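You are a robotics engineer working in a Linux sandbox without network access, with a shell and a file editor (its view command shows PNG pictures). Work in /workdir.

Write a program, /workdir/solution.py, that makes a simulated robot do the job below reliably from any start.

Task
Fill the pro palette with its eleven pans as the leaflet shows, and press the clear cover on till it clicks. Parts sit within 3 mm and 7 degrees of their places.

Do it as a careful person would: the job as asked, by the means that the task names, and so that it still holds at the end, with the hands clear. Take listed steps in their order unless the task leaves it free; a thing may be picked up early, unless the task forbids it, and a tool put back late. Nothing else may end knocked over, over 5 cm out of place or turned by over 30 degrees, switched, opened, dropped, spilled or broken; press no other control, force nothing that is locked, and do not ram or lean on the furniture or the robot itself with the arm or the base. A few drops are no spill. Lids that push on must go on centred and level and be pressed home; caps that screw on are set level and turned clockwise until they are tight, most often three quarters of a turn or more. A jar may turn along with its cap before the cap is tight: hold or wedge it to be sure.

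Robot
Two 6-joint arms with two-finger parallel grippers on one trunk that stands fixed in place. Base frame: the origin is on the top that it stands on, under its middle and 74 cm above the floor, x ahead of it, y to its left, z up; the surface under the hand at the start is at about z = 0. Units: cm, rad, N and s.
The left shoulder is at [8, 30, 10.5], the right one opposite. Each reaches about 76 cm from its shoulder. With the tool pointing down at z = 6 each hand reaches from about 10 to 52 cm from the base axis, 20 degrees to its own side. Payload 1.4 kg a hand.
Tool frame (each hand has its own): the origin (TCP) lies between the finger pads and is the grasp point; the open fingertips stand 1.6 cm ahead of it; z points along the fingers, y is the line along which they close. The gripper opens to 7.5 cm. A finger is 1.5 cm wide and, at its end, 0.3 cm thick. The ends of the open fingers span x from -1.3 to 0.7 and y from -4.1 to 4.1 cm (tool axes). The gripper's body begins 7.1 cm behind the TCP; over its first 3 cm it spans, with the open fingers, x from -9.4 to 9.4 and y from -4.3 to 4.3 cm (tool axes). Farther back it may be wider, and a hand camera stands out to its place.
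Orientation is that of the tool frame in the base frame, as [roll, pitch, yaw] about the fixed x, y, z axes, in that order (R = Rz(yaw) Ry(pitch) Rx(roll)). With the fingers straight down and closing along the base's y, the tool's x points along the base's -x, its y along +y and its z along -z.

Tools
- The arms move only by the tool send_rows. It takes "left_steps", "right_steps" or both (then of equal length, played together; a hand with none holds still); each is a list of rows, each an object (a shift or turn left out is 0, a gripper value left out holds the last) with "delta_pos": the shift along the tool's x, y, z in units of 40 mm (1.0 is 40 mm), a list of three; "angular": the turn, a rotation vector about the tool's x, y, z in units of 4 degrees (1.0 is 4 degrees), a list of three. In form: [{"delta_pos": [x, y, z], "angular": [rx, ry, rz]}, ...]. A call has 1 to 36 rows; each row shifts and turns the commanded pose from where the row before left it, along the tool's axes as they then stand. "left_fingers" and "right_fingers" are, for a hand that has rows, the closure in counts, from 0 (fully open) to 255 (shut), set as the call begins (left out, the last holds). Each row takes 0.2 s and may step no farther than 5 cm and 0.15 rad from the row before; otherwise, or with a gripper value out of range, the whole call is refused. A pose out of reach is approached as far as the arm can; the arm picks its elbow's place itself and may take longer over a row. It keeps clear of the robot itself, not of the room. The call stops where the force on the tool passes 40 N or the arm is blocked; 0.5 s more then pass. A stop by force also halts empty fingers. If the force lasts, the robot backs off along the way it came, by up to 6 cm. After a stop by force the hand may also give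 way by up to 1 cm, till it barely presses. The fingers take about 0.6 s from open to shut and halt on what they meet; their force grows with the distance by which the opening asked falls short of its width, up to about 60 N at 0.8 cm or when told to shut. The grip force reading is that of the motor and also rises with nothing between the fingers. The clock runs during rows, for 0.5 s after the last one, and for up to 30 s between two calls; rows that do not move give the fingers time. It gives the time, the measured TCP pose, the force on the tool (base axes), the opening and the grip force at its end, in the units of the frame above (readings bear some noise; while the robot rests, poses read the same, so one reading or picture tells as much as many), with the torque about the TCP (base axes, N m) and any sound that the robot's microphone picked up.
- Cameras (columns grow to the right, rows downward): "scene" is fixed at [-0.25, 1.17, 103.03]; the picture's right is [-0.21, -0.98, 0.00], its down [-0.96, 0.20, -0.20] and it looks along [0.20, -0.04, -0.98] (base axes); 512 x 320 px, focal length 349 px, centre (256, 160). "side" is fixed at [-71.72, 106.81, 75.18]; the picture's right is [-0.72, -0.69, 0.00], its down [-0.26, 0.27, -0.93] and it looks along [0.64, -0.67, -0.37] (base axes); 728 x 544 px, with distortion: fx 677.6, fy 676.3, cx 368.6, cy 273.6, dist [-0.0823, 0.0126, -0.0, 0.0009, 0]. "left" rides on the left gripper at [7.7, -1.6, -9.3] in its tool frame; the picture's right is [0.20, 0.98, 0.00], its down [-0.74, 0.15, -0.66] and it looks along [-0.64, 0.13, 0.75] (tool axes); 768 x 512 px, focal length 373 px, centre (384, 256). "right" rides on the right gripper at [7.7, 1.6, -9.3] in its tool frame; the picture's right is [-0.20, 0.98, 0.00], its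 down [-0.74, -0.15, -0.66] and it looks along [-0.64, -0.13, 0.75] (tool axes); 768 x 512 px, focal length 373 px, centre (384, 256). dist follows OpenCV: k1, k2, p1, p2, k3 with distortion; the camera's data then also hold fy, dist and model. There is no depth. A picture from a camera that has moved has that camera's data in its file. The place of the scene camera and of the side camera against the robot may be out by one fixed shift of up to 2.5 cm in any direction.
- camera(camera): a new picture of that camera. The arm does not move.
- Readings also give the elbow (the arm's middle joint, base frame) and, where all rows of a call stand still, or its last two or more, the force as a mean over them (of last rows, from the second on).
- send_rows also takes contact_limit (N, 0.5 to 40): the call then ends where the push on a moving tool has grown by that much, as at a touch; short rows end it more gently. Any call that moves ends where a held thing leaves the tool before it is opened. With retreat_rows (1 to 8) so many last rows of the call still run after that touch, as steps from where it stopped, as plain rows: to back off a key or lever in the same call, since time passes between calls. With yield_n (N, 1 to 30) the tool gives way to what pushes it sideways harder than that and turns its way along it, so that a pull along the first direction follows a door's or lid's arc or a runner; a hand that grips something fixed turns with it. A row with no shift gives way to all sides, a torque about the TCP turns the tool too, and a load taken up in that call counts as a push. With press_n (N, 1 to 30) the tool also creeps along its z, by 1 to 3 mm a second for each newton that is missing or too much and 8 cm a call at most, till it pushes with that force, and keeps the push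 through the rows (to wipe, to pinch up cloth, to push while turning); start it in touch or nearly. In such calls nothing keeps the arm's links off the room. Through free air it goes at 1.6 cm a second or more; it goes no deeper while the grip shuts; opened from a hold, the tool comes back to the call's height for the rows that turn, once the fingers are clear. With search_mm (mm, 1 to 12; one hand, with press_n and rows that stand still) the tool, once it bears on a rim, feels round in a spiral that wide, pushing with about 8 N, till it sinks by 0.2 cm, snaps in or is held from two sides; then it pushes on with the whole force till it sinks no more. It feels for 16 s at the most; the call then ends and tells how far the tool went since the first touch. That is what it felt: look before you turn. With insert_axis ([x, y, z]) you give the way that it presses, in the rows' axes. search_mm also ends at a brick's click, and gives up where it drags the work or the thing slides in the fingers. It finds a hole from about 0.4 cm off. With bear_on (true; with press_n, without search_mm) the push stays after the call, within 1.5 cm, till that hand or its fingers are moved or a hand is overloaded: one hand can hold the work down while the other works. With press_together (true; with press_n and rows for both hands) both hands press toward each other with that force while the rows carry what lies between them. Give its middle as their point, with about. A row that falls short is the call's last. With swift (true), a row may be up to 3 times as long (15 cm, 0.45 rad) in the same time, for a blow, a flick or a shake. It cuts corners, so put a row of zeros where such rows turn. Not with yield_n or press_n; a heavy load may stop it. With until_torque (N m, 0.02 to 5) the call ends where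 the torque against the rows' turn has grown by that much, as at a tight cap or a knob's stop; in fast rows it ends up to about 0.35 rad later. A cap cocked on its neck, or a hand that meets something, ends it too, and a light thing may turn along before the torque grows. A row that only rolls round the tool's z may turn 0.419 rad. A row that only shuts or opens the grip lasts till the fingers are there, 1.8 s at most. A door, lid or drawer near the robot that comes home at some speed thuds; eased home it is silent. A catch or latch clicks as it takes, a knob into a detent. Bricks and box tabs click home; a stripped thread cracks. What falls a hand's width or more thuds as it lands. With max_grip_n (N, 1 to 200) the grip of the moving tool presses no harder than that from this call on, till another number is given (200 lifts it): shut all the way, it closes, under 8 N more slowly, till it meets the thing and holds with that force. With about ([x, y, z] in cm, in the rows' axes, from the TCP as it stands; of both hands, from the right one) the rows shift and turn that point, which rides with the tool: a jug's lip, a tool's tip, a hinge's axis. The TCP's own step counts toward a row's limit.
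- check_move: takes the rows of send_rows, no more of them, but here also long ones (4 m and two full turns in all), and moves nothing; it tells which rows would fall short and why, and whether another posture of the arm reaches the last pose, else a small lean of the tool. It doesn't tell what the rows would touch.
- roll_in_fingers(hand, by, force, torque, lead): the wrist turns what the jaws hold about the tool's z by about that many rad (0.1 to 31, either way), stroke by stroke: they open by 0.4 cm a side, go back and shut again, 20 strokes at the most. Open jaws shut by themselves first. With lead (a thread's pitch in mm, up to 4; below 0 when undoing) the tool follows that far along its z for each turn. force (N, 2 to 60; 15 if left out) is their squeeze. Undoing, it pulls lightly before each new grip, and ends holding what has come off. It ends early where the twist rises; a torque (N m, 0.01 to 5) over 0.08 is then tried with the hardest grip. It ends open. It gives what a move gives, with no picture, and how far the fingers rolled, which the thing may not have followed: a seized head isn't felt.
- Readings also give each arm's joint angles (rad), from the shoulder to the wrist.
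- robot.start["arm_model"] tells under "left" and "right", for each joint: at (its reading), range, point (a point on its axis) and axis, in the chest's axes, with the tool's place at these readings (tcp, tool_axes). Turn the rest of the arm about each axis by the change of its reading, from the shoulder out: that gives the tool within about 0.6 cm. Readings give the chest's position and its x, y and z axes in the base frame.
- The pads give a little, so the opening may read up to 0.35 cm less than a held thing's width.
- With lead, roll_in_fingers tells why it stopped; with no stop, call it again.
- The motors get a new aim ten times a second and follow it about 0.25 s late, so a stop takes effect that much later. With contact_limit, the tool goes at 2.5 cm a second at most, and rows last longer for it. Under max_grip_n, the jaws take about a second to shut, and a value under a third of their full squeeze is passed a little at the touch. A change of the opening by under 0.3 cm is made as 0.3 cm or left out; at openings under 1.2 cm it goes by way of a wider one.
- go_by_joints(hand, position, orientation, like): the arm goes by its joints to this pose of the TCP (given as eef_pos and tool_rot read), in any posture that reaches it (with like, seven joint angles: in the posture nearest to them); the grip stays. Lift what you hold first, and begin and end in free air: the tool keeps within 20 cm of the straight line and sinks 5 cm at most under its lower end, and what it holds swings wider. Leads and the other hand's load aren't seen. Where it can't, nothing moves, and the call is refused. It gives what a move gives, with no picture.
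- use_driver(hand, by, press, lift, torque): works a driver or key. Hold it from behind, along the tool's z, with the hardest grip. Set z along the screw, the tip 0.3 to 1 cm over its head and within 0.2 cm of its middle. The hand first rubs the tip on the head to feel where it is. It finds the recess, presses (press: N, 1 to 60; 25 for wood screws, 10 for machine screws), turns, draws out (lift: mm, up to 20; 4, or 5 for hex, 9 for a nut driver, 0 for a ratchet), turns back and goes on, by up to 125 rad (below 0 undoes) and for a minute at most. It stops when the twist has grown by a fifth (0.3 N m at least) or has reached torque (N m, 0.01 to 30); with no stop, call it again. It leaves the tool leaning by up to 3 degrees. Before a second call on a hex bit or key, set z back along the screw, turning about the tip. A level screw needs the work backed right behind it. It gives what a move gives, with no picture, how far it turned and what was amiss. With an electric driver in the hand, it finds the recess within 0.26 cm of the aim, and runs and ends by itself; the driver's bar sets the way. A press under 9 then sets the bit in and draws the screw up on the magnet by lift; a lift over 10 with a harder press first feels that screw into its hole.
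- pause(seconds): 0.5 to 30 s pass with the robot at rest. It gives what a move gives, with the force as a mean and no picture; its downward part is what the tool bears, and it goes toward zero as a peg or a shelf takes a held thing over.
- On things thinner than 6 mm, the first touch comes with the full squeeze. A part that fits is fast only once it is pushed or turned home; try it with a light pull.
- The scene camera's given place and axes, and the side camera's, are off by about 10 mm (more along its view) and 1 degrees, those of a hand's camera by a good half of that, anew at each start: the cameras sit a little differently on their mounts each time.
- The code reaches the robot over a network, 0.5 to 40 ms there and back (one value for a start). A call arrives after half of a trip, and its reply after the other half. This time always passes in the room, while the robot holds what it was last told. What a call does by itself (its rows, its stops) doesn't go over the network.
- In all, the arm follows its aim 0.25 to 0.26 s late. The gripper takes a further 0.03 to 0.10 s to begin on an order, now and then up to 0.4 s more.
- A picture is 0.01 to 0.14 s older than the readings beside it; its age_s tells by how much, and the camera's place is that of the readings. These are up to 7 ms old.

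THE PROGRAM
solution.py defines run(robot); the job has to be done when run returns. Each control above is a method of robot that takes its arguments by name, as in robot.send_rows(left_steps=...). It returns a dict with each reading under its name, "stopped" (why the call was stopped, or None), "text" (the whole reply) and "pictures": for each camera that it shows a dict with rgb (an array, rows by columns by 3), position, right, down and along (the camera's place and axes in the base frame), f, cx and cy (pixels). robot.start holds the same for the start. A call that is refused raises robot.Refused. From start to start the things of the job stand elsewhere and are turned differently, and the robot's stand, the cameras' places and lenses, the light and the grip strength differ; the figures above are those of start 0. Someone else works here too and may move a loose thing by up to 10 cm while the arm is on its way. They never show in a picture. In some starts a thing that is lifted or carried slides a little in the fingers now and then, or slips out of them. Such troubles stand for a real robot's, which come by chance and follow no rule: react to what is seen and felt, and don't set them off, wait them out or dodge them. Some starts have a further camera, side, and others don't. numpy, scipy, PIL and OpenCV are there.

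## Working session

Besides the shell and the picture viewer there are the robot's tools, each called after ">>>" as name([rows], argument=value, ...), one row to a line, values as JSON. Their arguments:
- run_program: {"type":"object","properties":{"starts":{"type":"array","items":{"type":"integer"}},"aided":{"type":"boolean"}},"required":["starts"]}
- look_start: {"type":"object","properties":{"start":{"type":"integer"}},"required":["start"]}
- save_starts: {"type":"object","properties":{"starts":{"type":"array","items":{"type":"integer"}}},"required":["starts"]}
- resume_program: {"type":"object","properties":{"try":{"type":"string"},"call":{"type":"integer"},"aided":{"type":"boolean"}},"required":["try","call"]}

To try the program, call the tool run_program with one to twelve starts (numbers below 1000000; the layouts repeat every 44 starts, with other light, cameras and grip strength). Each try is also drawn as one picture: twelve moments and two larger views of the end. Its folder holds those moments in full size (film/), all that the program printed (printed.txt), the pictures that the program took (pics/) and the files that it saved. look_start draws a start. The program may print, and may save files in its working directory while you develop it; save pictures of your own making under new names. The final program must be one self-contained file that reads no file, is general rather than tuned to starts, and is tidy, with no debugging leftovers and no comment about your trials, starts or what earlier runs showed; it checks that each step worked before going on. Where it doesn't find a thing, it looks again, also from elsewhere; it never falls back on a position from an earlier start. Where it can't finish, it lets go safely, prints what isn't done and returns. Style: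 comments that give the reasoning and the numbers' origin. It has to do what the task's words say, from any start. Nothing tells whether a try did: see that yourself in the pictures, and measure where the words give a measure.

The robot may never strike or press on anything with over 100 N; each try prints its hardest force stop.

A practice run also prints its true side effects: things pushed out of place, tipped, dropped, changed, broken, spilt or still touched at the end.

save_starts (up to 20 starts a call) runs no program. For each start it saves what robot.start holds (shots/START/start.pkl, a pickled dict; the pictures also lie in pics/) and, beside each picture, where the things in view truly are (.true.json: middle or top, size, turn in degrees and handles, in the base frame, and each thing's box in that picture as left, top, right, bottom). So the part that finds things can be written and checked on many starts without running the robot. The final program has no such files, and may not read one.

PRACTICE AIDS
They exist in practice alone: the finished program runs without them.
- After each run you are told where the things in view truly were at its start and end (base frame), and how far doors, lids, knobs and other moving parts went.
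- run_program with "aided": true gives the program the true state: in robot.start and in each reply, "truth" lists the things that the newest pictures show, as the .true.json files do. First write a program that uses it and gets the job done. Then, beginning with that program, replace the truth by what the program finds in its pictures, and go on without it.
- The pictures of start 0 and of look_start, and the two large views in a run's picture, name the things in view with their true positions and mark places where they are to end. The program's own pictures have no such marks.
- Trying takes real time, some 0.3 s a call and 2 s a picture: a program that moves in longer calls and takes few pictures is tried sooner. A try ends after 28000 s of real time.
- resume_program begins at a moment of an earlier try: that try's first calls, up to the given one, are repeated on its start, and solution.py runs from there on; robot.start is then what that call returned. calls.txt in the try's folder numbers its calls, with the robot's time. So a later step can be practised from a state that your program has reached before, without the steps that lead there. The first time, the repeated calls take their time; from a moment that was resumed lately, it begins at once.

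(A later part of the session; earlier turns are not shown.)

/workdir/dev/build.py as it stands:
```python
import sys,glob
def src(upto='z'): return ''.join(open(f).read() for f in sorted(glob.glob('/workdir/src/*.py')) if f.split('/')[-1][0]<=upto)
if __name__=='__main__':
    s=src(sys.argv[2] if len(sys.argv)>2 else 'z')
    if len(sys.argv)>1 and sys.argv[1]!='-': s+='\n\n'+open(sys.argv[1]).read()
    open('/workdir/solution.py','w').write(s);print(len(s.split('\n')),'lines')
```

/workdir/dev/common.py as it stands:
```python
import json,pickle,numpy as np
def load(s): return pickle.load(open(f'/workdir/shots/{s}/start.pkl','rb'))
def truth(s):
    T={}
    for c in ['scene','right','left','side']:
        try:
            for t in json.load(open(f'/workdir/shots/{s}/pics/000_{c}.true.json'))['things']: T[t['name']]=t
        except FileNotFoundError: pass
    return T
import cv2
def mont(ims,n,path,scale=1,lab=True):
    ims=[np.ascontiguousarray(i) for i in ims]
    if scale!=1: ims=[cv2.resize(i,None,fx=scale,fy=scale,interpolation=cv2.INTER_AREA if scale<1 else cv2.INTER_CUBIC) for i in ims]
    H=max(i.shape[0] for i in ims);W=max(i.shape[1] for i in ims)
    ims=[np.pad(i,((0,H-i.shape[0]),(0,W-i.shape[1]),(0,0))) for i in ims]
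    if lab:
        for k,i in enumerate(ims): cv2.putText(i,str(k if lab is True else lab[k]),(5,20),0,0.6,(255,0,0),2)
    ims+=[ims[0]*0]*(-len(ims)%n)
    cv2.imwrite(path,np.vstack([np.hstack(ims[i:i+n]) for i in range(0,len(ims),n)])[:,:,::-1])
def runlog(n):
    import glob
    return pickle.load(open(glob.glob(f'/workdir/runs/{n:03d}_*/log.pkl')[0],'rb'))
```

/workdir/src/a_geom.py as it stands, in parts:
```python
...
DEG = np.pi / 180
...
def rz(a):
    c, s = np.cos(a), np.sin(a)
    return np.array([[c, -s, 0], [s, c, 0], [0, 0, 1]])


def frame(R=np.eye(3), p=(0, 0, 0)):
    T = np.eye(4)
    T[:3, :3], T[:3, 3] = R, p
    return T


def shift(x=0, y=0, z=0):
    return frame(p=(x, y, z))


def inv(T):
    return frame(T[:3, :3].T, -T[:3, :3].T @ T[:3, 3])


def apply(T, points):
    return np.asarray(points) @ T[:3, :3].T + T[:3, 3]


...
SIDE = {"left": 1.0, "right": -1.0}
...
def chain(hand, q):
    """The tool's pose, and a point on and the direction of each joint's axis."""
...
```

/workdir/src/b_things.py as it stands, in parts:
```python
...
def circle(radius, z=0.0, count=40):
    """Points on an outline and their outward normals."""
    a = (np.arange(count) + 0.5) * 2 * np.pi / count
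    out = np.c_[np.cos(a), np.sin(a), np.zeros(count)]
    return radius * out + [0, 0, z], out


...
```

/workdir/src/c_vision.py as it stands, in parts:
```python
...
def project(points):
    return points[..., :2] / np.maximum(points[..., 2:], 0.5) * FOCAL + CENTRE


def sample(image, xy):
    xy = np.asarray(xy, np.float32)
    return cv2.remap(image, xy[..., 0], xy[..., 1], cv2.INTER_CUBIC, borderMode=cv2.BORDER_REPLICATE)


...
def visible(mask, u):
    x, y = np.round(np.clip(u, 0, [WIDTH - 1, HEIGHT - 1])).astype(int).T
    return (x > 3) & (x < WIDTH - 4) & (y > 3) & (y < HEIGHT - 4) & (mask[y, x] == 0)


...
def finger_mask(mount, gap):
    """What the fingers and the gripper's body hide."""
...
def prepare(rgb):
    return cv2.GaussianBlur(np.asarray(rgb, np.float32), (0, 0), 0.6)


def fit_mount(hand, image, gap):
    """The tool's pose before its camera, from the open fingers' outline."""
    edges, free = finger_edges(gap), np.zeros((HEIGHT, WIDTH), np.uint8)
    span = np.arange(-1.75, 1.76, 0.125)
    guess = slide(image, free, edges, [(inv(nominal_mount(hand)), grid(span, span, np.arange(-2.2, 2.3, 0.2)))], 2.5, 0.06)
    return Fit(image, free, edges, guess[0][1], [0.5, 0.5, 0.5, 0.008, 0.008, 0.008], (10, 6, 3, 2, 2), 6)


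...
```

View /workdir/dev/a.png

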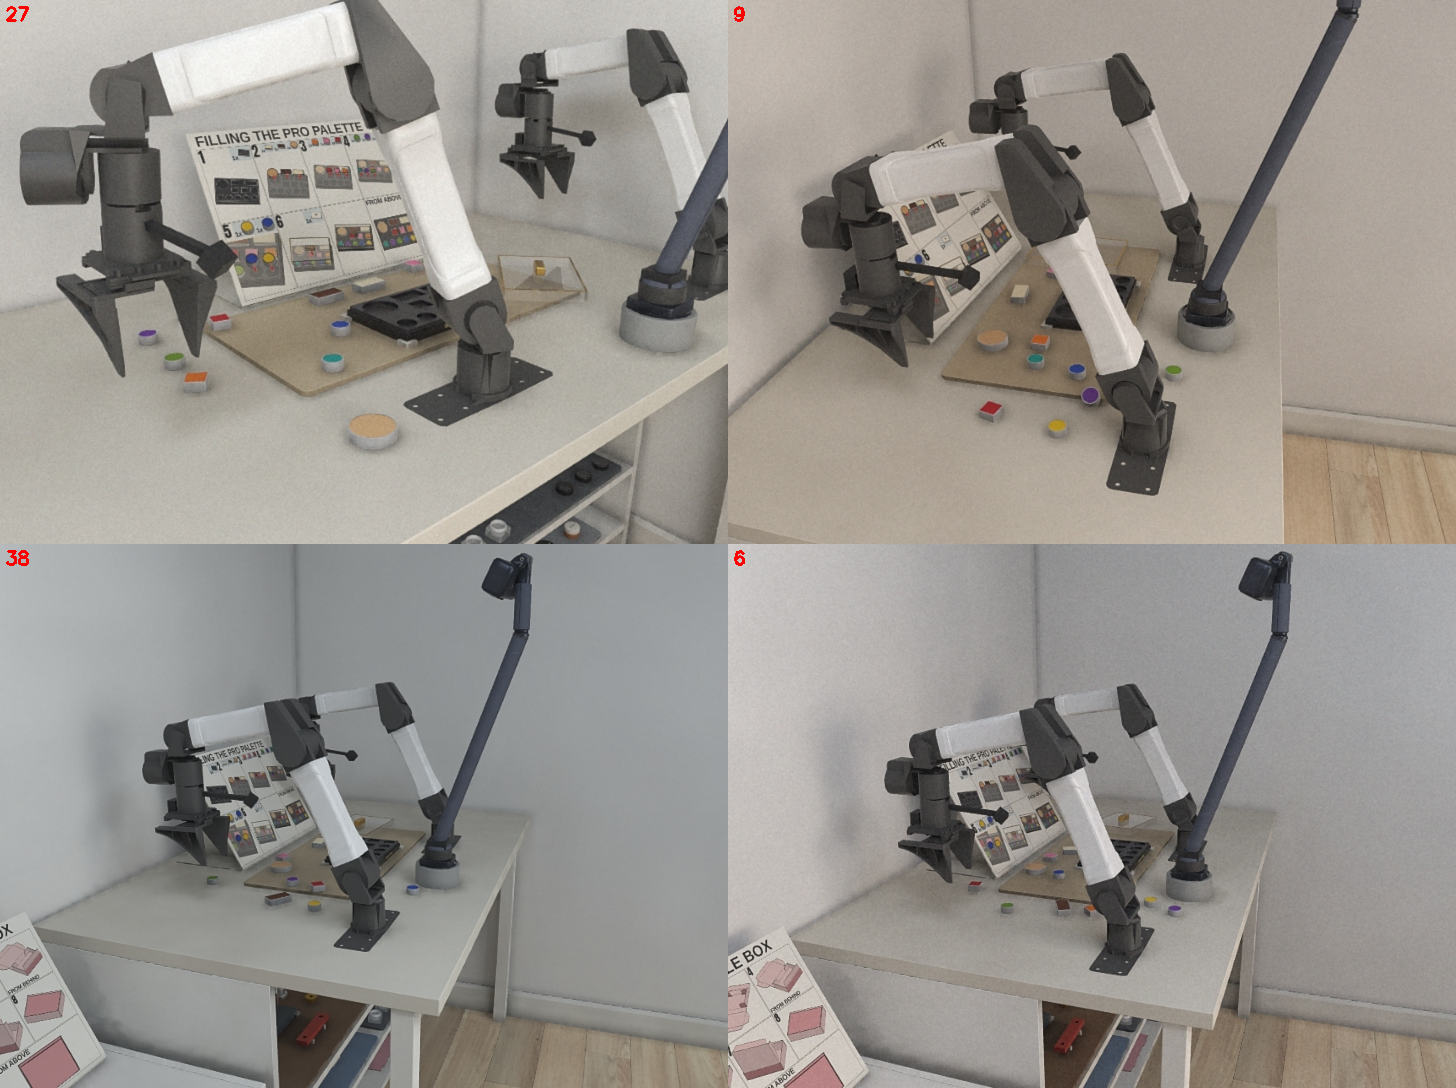

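```bash
cd /workdir/dev; cat > t5.py <<'E'
from build import src
from common import *
exec(src('d'));np.set_printoptions(precision=2,suppress=True,linewidth=170)
def hand_spheres(hand,gap):
    finger=np.array([[x,y,z,r] for z,y,r,xs in ((1.3,.15,.17,(.42,-.42)),(.6,.21,.22,(.37,-.35,-1.05)),(-.4,.3,.32,(.3,-.8,-1.9)),(-1.5,.42,.45,(.2,-1.3,-2.8)),(-3.2,.8,.85,(-.1,-2.1,-4.1)),(-5.3,1.2,1.3,(-.6,-3.3,-6))) for x in xs])
    f=[finger*[1,s,1,1]+[0,s*gap/2,0,0] for s in (1,-1)]
    body=[[x,y,-8.0,1.9] for x in (-7.8,-4.4,-1) for y in (-3.2,0,3.2)]+[[-4.4,0,z,3.3] for z in (-11,-14,-17)]+[[8.3,-1.6*SIDE[hand],-10,2.1],[4.5,-1*SIDE[hand],-11,1.3],[1,0,-12,1.3]]
    return np.vstack(f+[body])
def arm_spheres(hand,q,gap):
    T,p,ax=chain(hand,q);S=hand_spheres(hand,gap);S=np.c_[apply(T,S[:,:3]),S[:,3]]
    fw=ax[4]*SIDE[hand]
    L=[[*(p[4]+fw*d),3.8] for d in (4,7)]+[[*p[3],3.6],[*(p[3]+p[4])/2,3.3]]+[[*(p[3]+(p[2]+(p[3]-p[2])*0-p[3])*t),3.6+1.5*t] for t in (.25,.5,.75,1)]+[[*(p[1]+(p[2]-p[1])*t),3.6] for t in (0,.25,.5,.75)]+[[6,30*SIDE[hand],3.5,4]]
    return np.vstack([S,L])
ims=[]
for s,crop in ((27,(0,0,728,544)),(9,(0,0,728,544))):
    d=load(s);p=d['pictures']['side'];im=cv2.resize(p['rgb'],None,fx=1,fy=1).copy()
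    R=np.array([p['right'],p['down'],p['along']]);K=np.array([[p['f'],0,p['cx']],[0,p.get('fy',p['f']),p['cy']],[0,0,1]])
    S=np.vstack([arm_spheres(h,np.array(d[h+'_joint angles'])[[0,1,3,4,5,6]],7.5) for h in SIDE]+[[[0,0,2,5.2],[0,0,7,3.8]]+[[-.33*(z-8),0,z,2.2] for z in (12,18,24,30,36,42)]])
    Pc=(S[:,:3]-p['position'])@R.T;u=cv2.projectPoints(Pc,np.zeros(3),np.zeros(3),K,np.array(p.get('dist',np.zeros(5)),float))[0][:,0]
    for (x,y),r,z in zip(u,S[:,3],Pc[:,2]): cv2.circle(im,(int(x*16),int(y*16)),int(16*r*p['f']/z),(255,0,0),1,cv2.LINE_AA,4)
    ims.append(im)
mont(ims,2,'a.png',1)
im=load(41)['pictures']['scene']['rgb'];mont([im[0:140,200:440]],1,'b.png',5,lab=False)
E
python t5.py
```

```text
(no output)
```

View /workdir/dev/a.png

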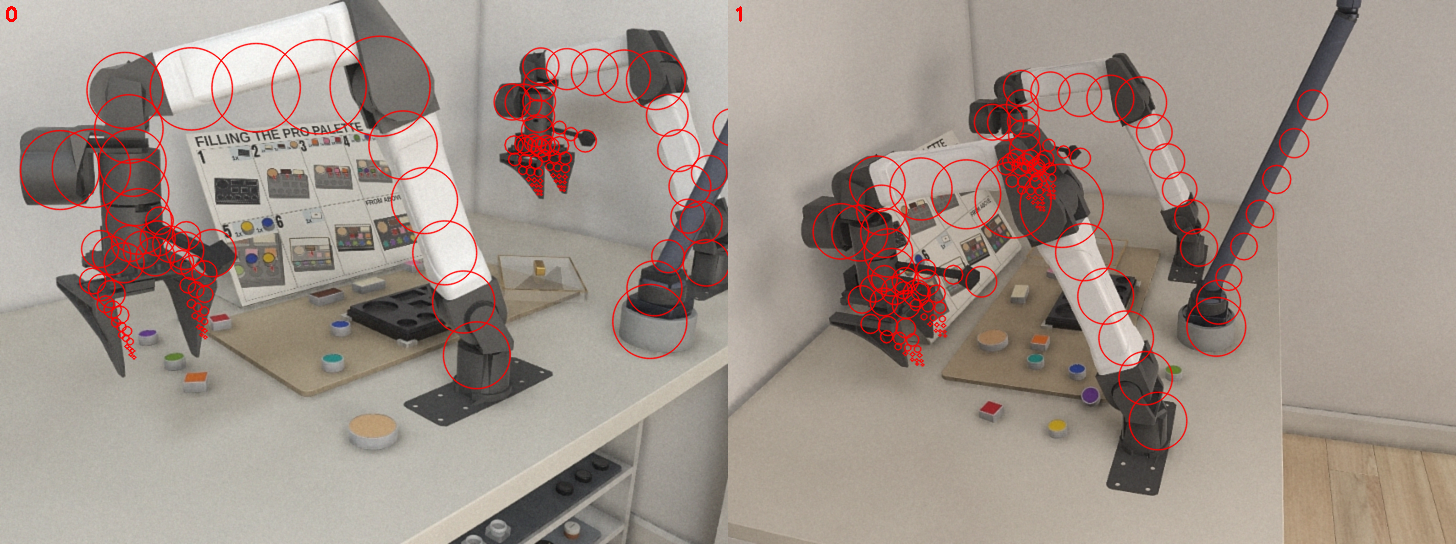

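View /workdir/dev/b.png

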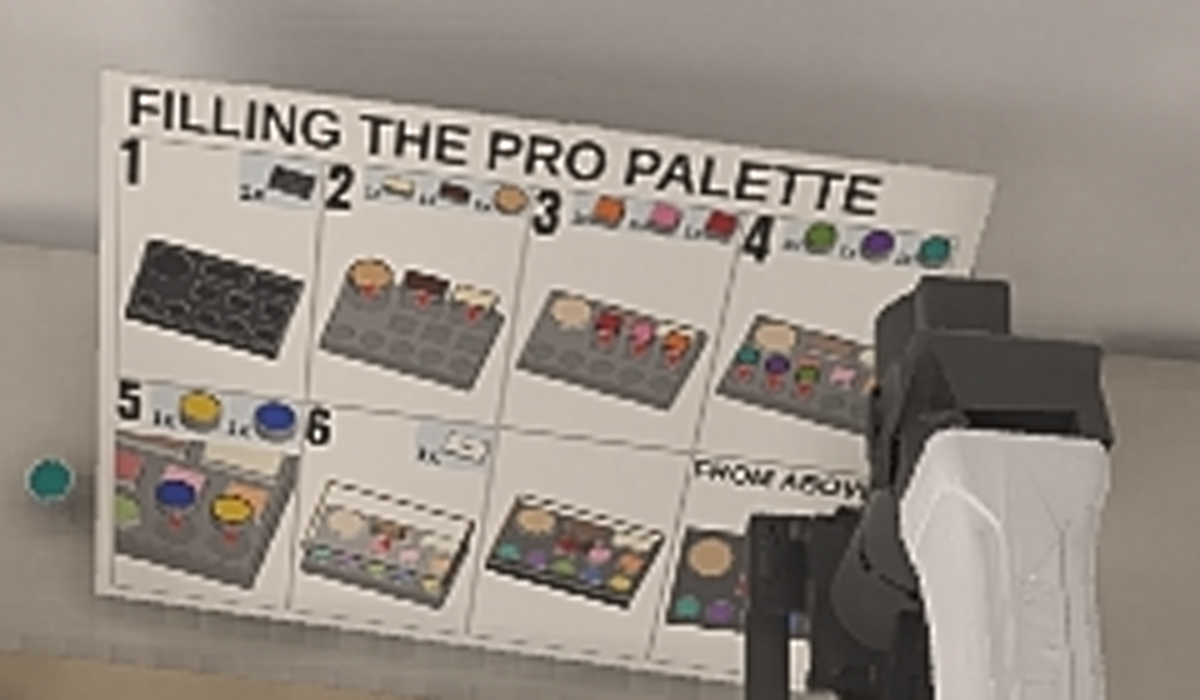

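```bash
cd /workdir/dev; cat > t6.py <<'E'
from build import src
from common import *
exec(src('d'));np.set_printoptions(precision=2,suppress=True,linewidth=170)
from scipy.optimize import minimize
L=[l for l in runlog(6) if l['tag']=='pal'];g,Ts=pickle.load(open('ba2.pkl','rb'));M=inv(fit_mount('right',prepare(load(0)['pictures']['right']['rgb']),7.5).pose)
cams=[shift(26.6,-20.5,2.8)@inv(T) for T in Ts];mask=finger_mask(M,0);G=[cv2.GaussianBlur(l['pic']['rgb'].astype('f4'),(0,0),1.0) for l in L]
def rect(x,res=.25):
    u,v=np.meshgrid(np.arange(24,-24,-res),np.arange(36,-3,-res));P=np.stack([x[0]+v*np.sin(x[1]),u,v*np.cos(x[1])],-1);P=apply(frame(rz(x[2]*DEG),(59.2,-23.4,0)),P);O=[]
    for c,im in zip(cams,G):
        Pc=apply(inv(c),P);uv=project(Pc);ok=visible(mask,uv.reshape(-1,2)).reshape(u.shape)&(Pc[...,2]>3);o=sample(im,uv);o[~ok]=np.nan;O.append(o)
    return np.array(O)
import warnings;warnings.simplefilter('ignore')
def cost(x):
    O=rect(x,.4)[...,1][:,20:-10,10:-10];O=np.log(O+5);O-=np.nanpercentile(O.reshape(len(O),-1),80,axis=1)[:,None,None];n=(~np.isnan(O)).sum(0)
    return np.nansum(np.nanvar(O,0)*n)/np.maximum(n-1,0).sum()
r=minimize(cost,[-9.5,.6,-3],method='Nelder-Mead',options=dict(initial_simplex=[[-9.5,.6,-3],[-8,.6,-3],[-9.5,.5,-3],[-9.5,.6,-2]],maxfev=90));print(r.x,r.x[1]/DEG,r.fun)
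O=np.nanmedian(rect(r.x,.1),0);O=np.nan_to_num(O).clip(0,255).astype('u1')
for k in range(0,480,50): O[:,k+40 if k+40<480 else 0]=[255,0,0]
for k in range(10,390,50): O[k]=[255,0,0]
mont([O],1,'a.png',2,lab=False)
E
python t6.py
```

```text
[-9.89  0.53 -3.01] 30.162796011602236 0.0014309729082920347
```

View /workdir/dev/a.png

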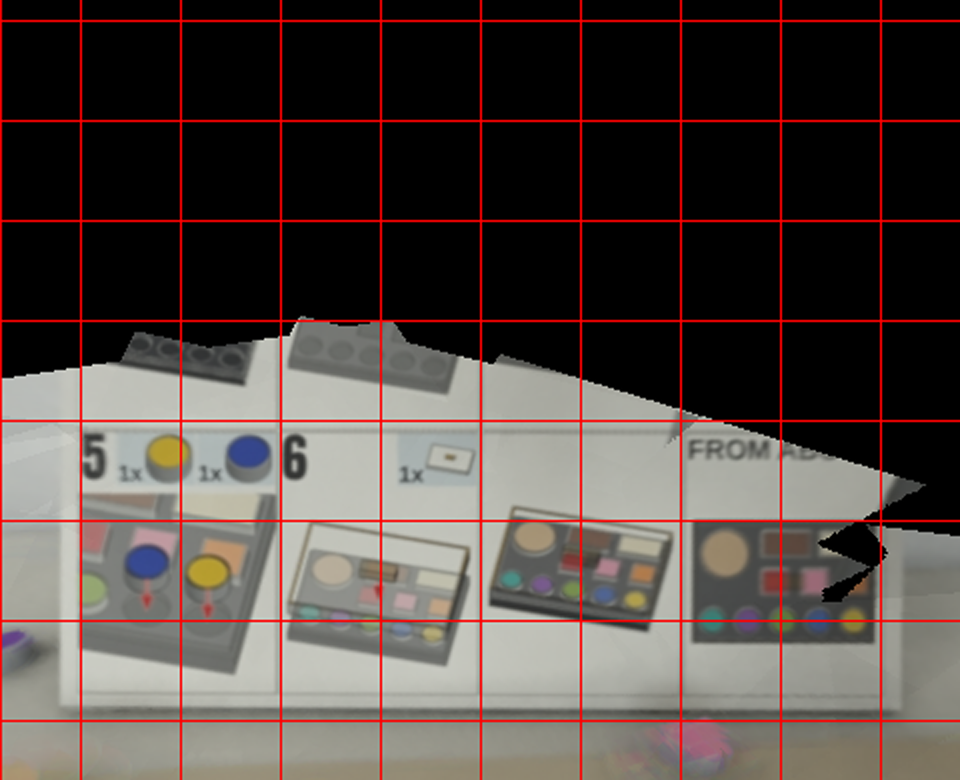

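```bash
cd /workdir/dev; cat > t7.py <<'E'
from build import src
from common import *
exec(src('d'));np.set_printoptions(precision=2,suppress=True,linewidth=170)
import os
if not os.path.exists('mounts.pkl'): pickle.dump({(s,h):inv(fit_mount(h,prepare(load(s)['pictures'][h]['rgb']),7.5).pose) for s in list(range(48))+[88,89] for h in SIDE},open('mounts.pkl','wb'))
MM=pickle.load(open('mounts.pkl','rb'));C={};W=[];tiles={}
for (s,h),M in MM.items():
    rgb=load(s)['pictures'][h]['rgb'];im=prepare(rgb);mask=finger_mask(M,7.5);fm=cv2.erode(mask,np.ones((25,25),'u1'))>0;fm[400:]=0
    wb=im[fm].mean(0);W.append(np.r_[wb/wb.mean(),wb.mean(),np.median(im[:200]),(rgb>=254).any(2).mean(),np.std((rgb.astype('f4')-cv2.GaussianBlur(rgb.astype('f4'),(0,0),2))[fm])]);wb/=wb.mean()
    for t in json.load(open(f'/workdir/shots/{s}/pics/000_{h}.true.json'))['things']:
        if not t['name'].endswith(' pan'): continue
        l,tp,r,b=t['box'];x,y=int((l+r)/2),int(tp*.42+b*.58)
        if l<1 or tp<1 or r>766 or mask[tp:b,l:r].any(): continue
        c=im[y-1:y+2,x-1:x+2].mean((0,1));C.setdefault(t['name'],[]).append(c/wb);tiles.setdefault(t['name'],[]).append((c.max(),cv2.resize(rgb[max(tp-8,0):b+8,max(l-8,0):r+8],(110,110),interpolation=cv2.INTER_CUBIC)))
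W=np.array(W);print(W.min(0),W.mean(0),W.max(0),sep='\n')
rows=[]
for n,c in C.items():
    c=np.array(c);m=c/c.mean(1)[:,None];a=np.c_[(m[:,0]-m[:,1]/2-m[:,2]/2),(m[:,1]-m[:,2])*.866];hue=np.degrees(np.arctan2(a[:,1],a[:,0]));sat=np.hypot(*a.T)
    print(n.ljust(18),len(c),np.median(c,0).round(0),'hue',np.percentile(hue,[0,10,50,90,100]).round(0),'sat',np.percentile(sat,[0,10,50,90,100]))
    T=sorted(tiles[n],key=lambda e:e[0])
    if n[:4] in('high','face','pink','cont','oran'): rows+=[T[int(i)][1] for i in np.linspace(0,len(T)-1,12)]
mont(rows,12,'a.png',lab=False)
E
python t7.py
```

```text
Traceback (most recent call last):
  File "/workdir/dev/t7.py", line 12, in <module>
    l,tp,r,b=t['box'];x,y=int((l+r)/2),int(tp*.42+b*.58)
             ~^^^^^^^
KeyError: 'box'
```

View /workdir/dev/a.png

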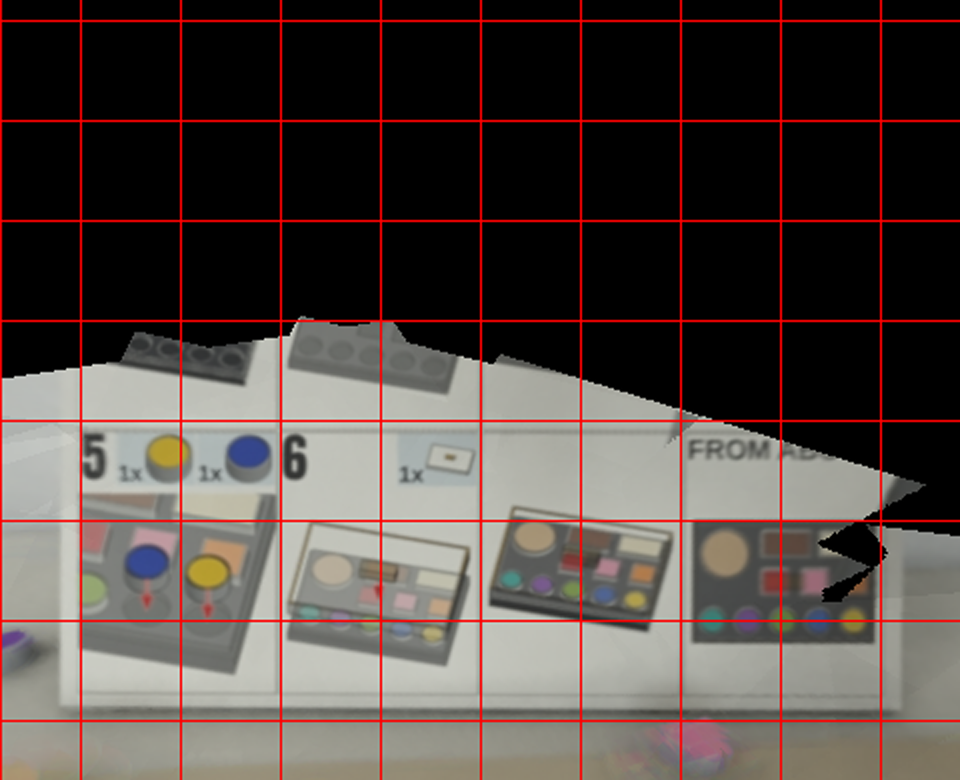

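```bash
cd /workdir/dev; sed -i "s/if not t\['name'\].endswith(' pan'): continue/if not t['name'].endswith(' pan') or 'box' not in t: continue/" t7.py; python t7.py
```

```text
[  0.96   0.97   0.86  52.88 115.91   0.     1.48]
[  1.04   1.     0.96  72.83 162.63   0.02   3.  ]
[  1.16   1.02   1.03 101.24 221.55   0.15   5.46]
pink lip pan       26 [203. 126. 164.] hue [-36. -32. -29. -24. -23.] sat [0.32 0.38 0.39 0.43 0.44]
yellow shadow pan  10 [200. 173.  49.] hue [50. 50. 51. 52. 52.] sat [0.9  0.91 0.97 1.02 1.03]
face powder pan    4 [174. 147. 117.] hue [32. 32. 32. 33. 33.] sat [0.29 0.3  0.35 0.38 0.39]
orange lip pan     6 [190. 106.  51.] hue [22. 22. 23. 24. 24.] sat [1.   1.03 1.06 1.08 1.08]
highlighter pan    21 [218. 213. 199.] hue [45. 46. 51. 60. 71.] sat [0.05 0.07 0.09 0.12 0.13]
green shadow pan   8 [ 89. 119.  47.] hue [84. 84. 85. 86. 86.] sat [0.71 0.71 0.74 0.77 0.79]
contour pan        10 [82. 56. 47.] hue [12. 12. 14. 15. 16.] sat [0.43 0.47 0.5  0.52 0.54]
teal shadow pan    7 [ 43. 133. 134.] hue [-180. -180. -178.  180.  180.] sat [0.8  0.83 0.86 0.88 0.89]
red lip pan        6 [148.  47.  53.] hue [-4. -4. -3. -2. -2.] sat [1.04 1.11 1.19 1.2  1.21]
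blue shadow pan    6 [ 49.  69. 148.] hue [-132. -132. -132. -131. -131.] sat [0.98 0.99 1.01 1.04 1.05]
purple shadow pan  5 [ 97.  60. 144.] hue [-95. -95. -94. -94. -94.] sat [0.71 0.72 0.72 0.73 0.73]
```

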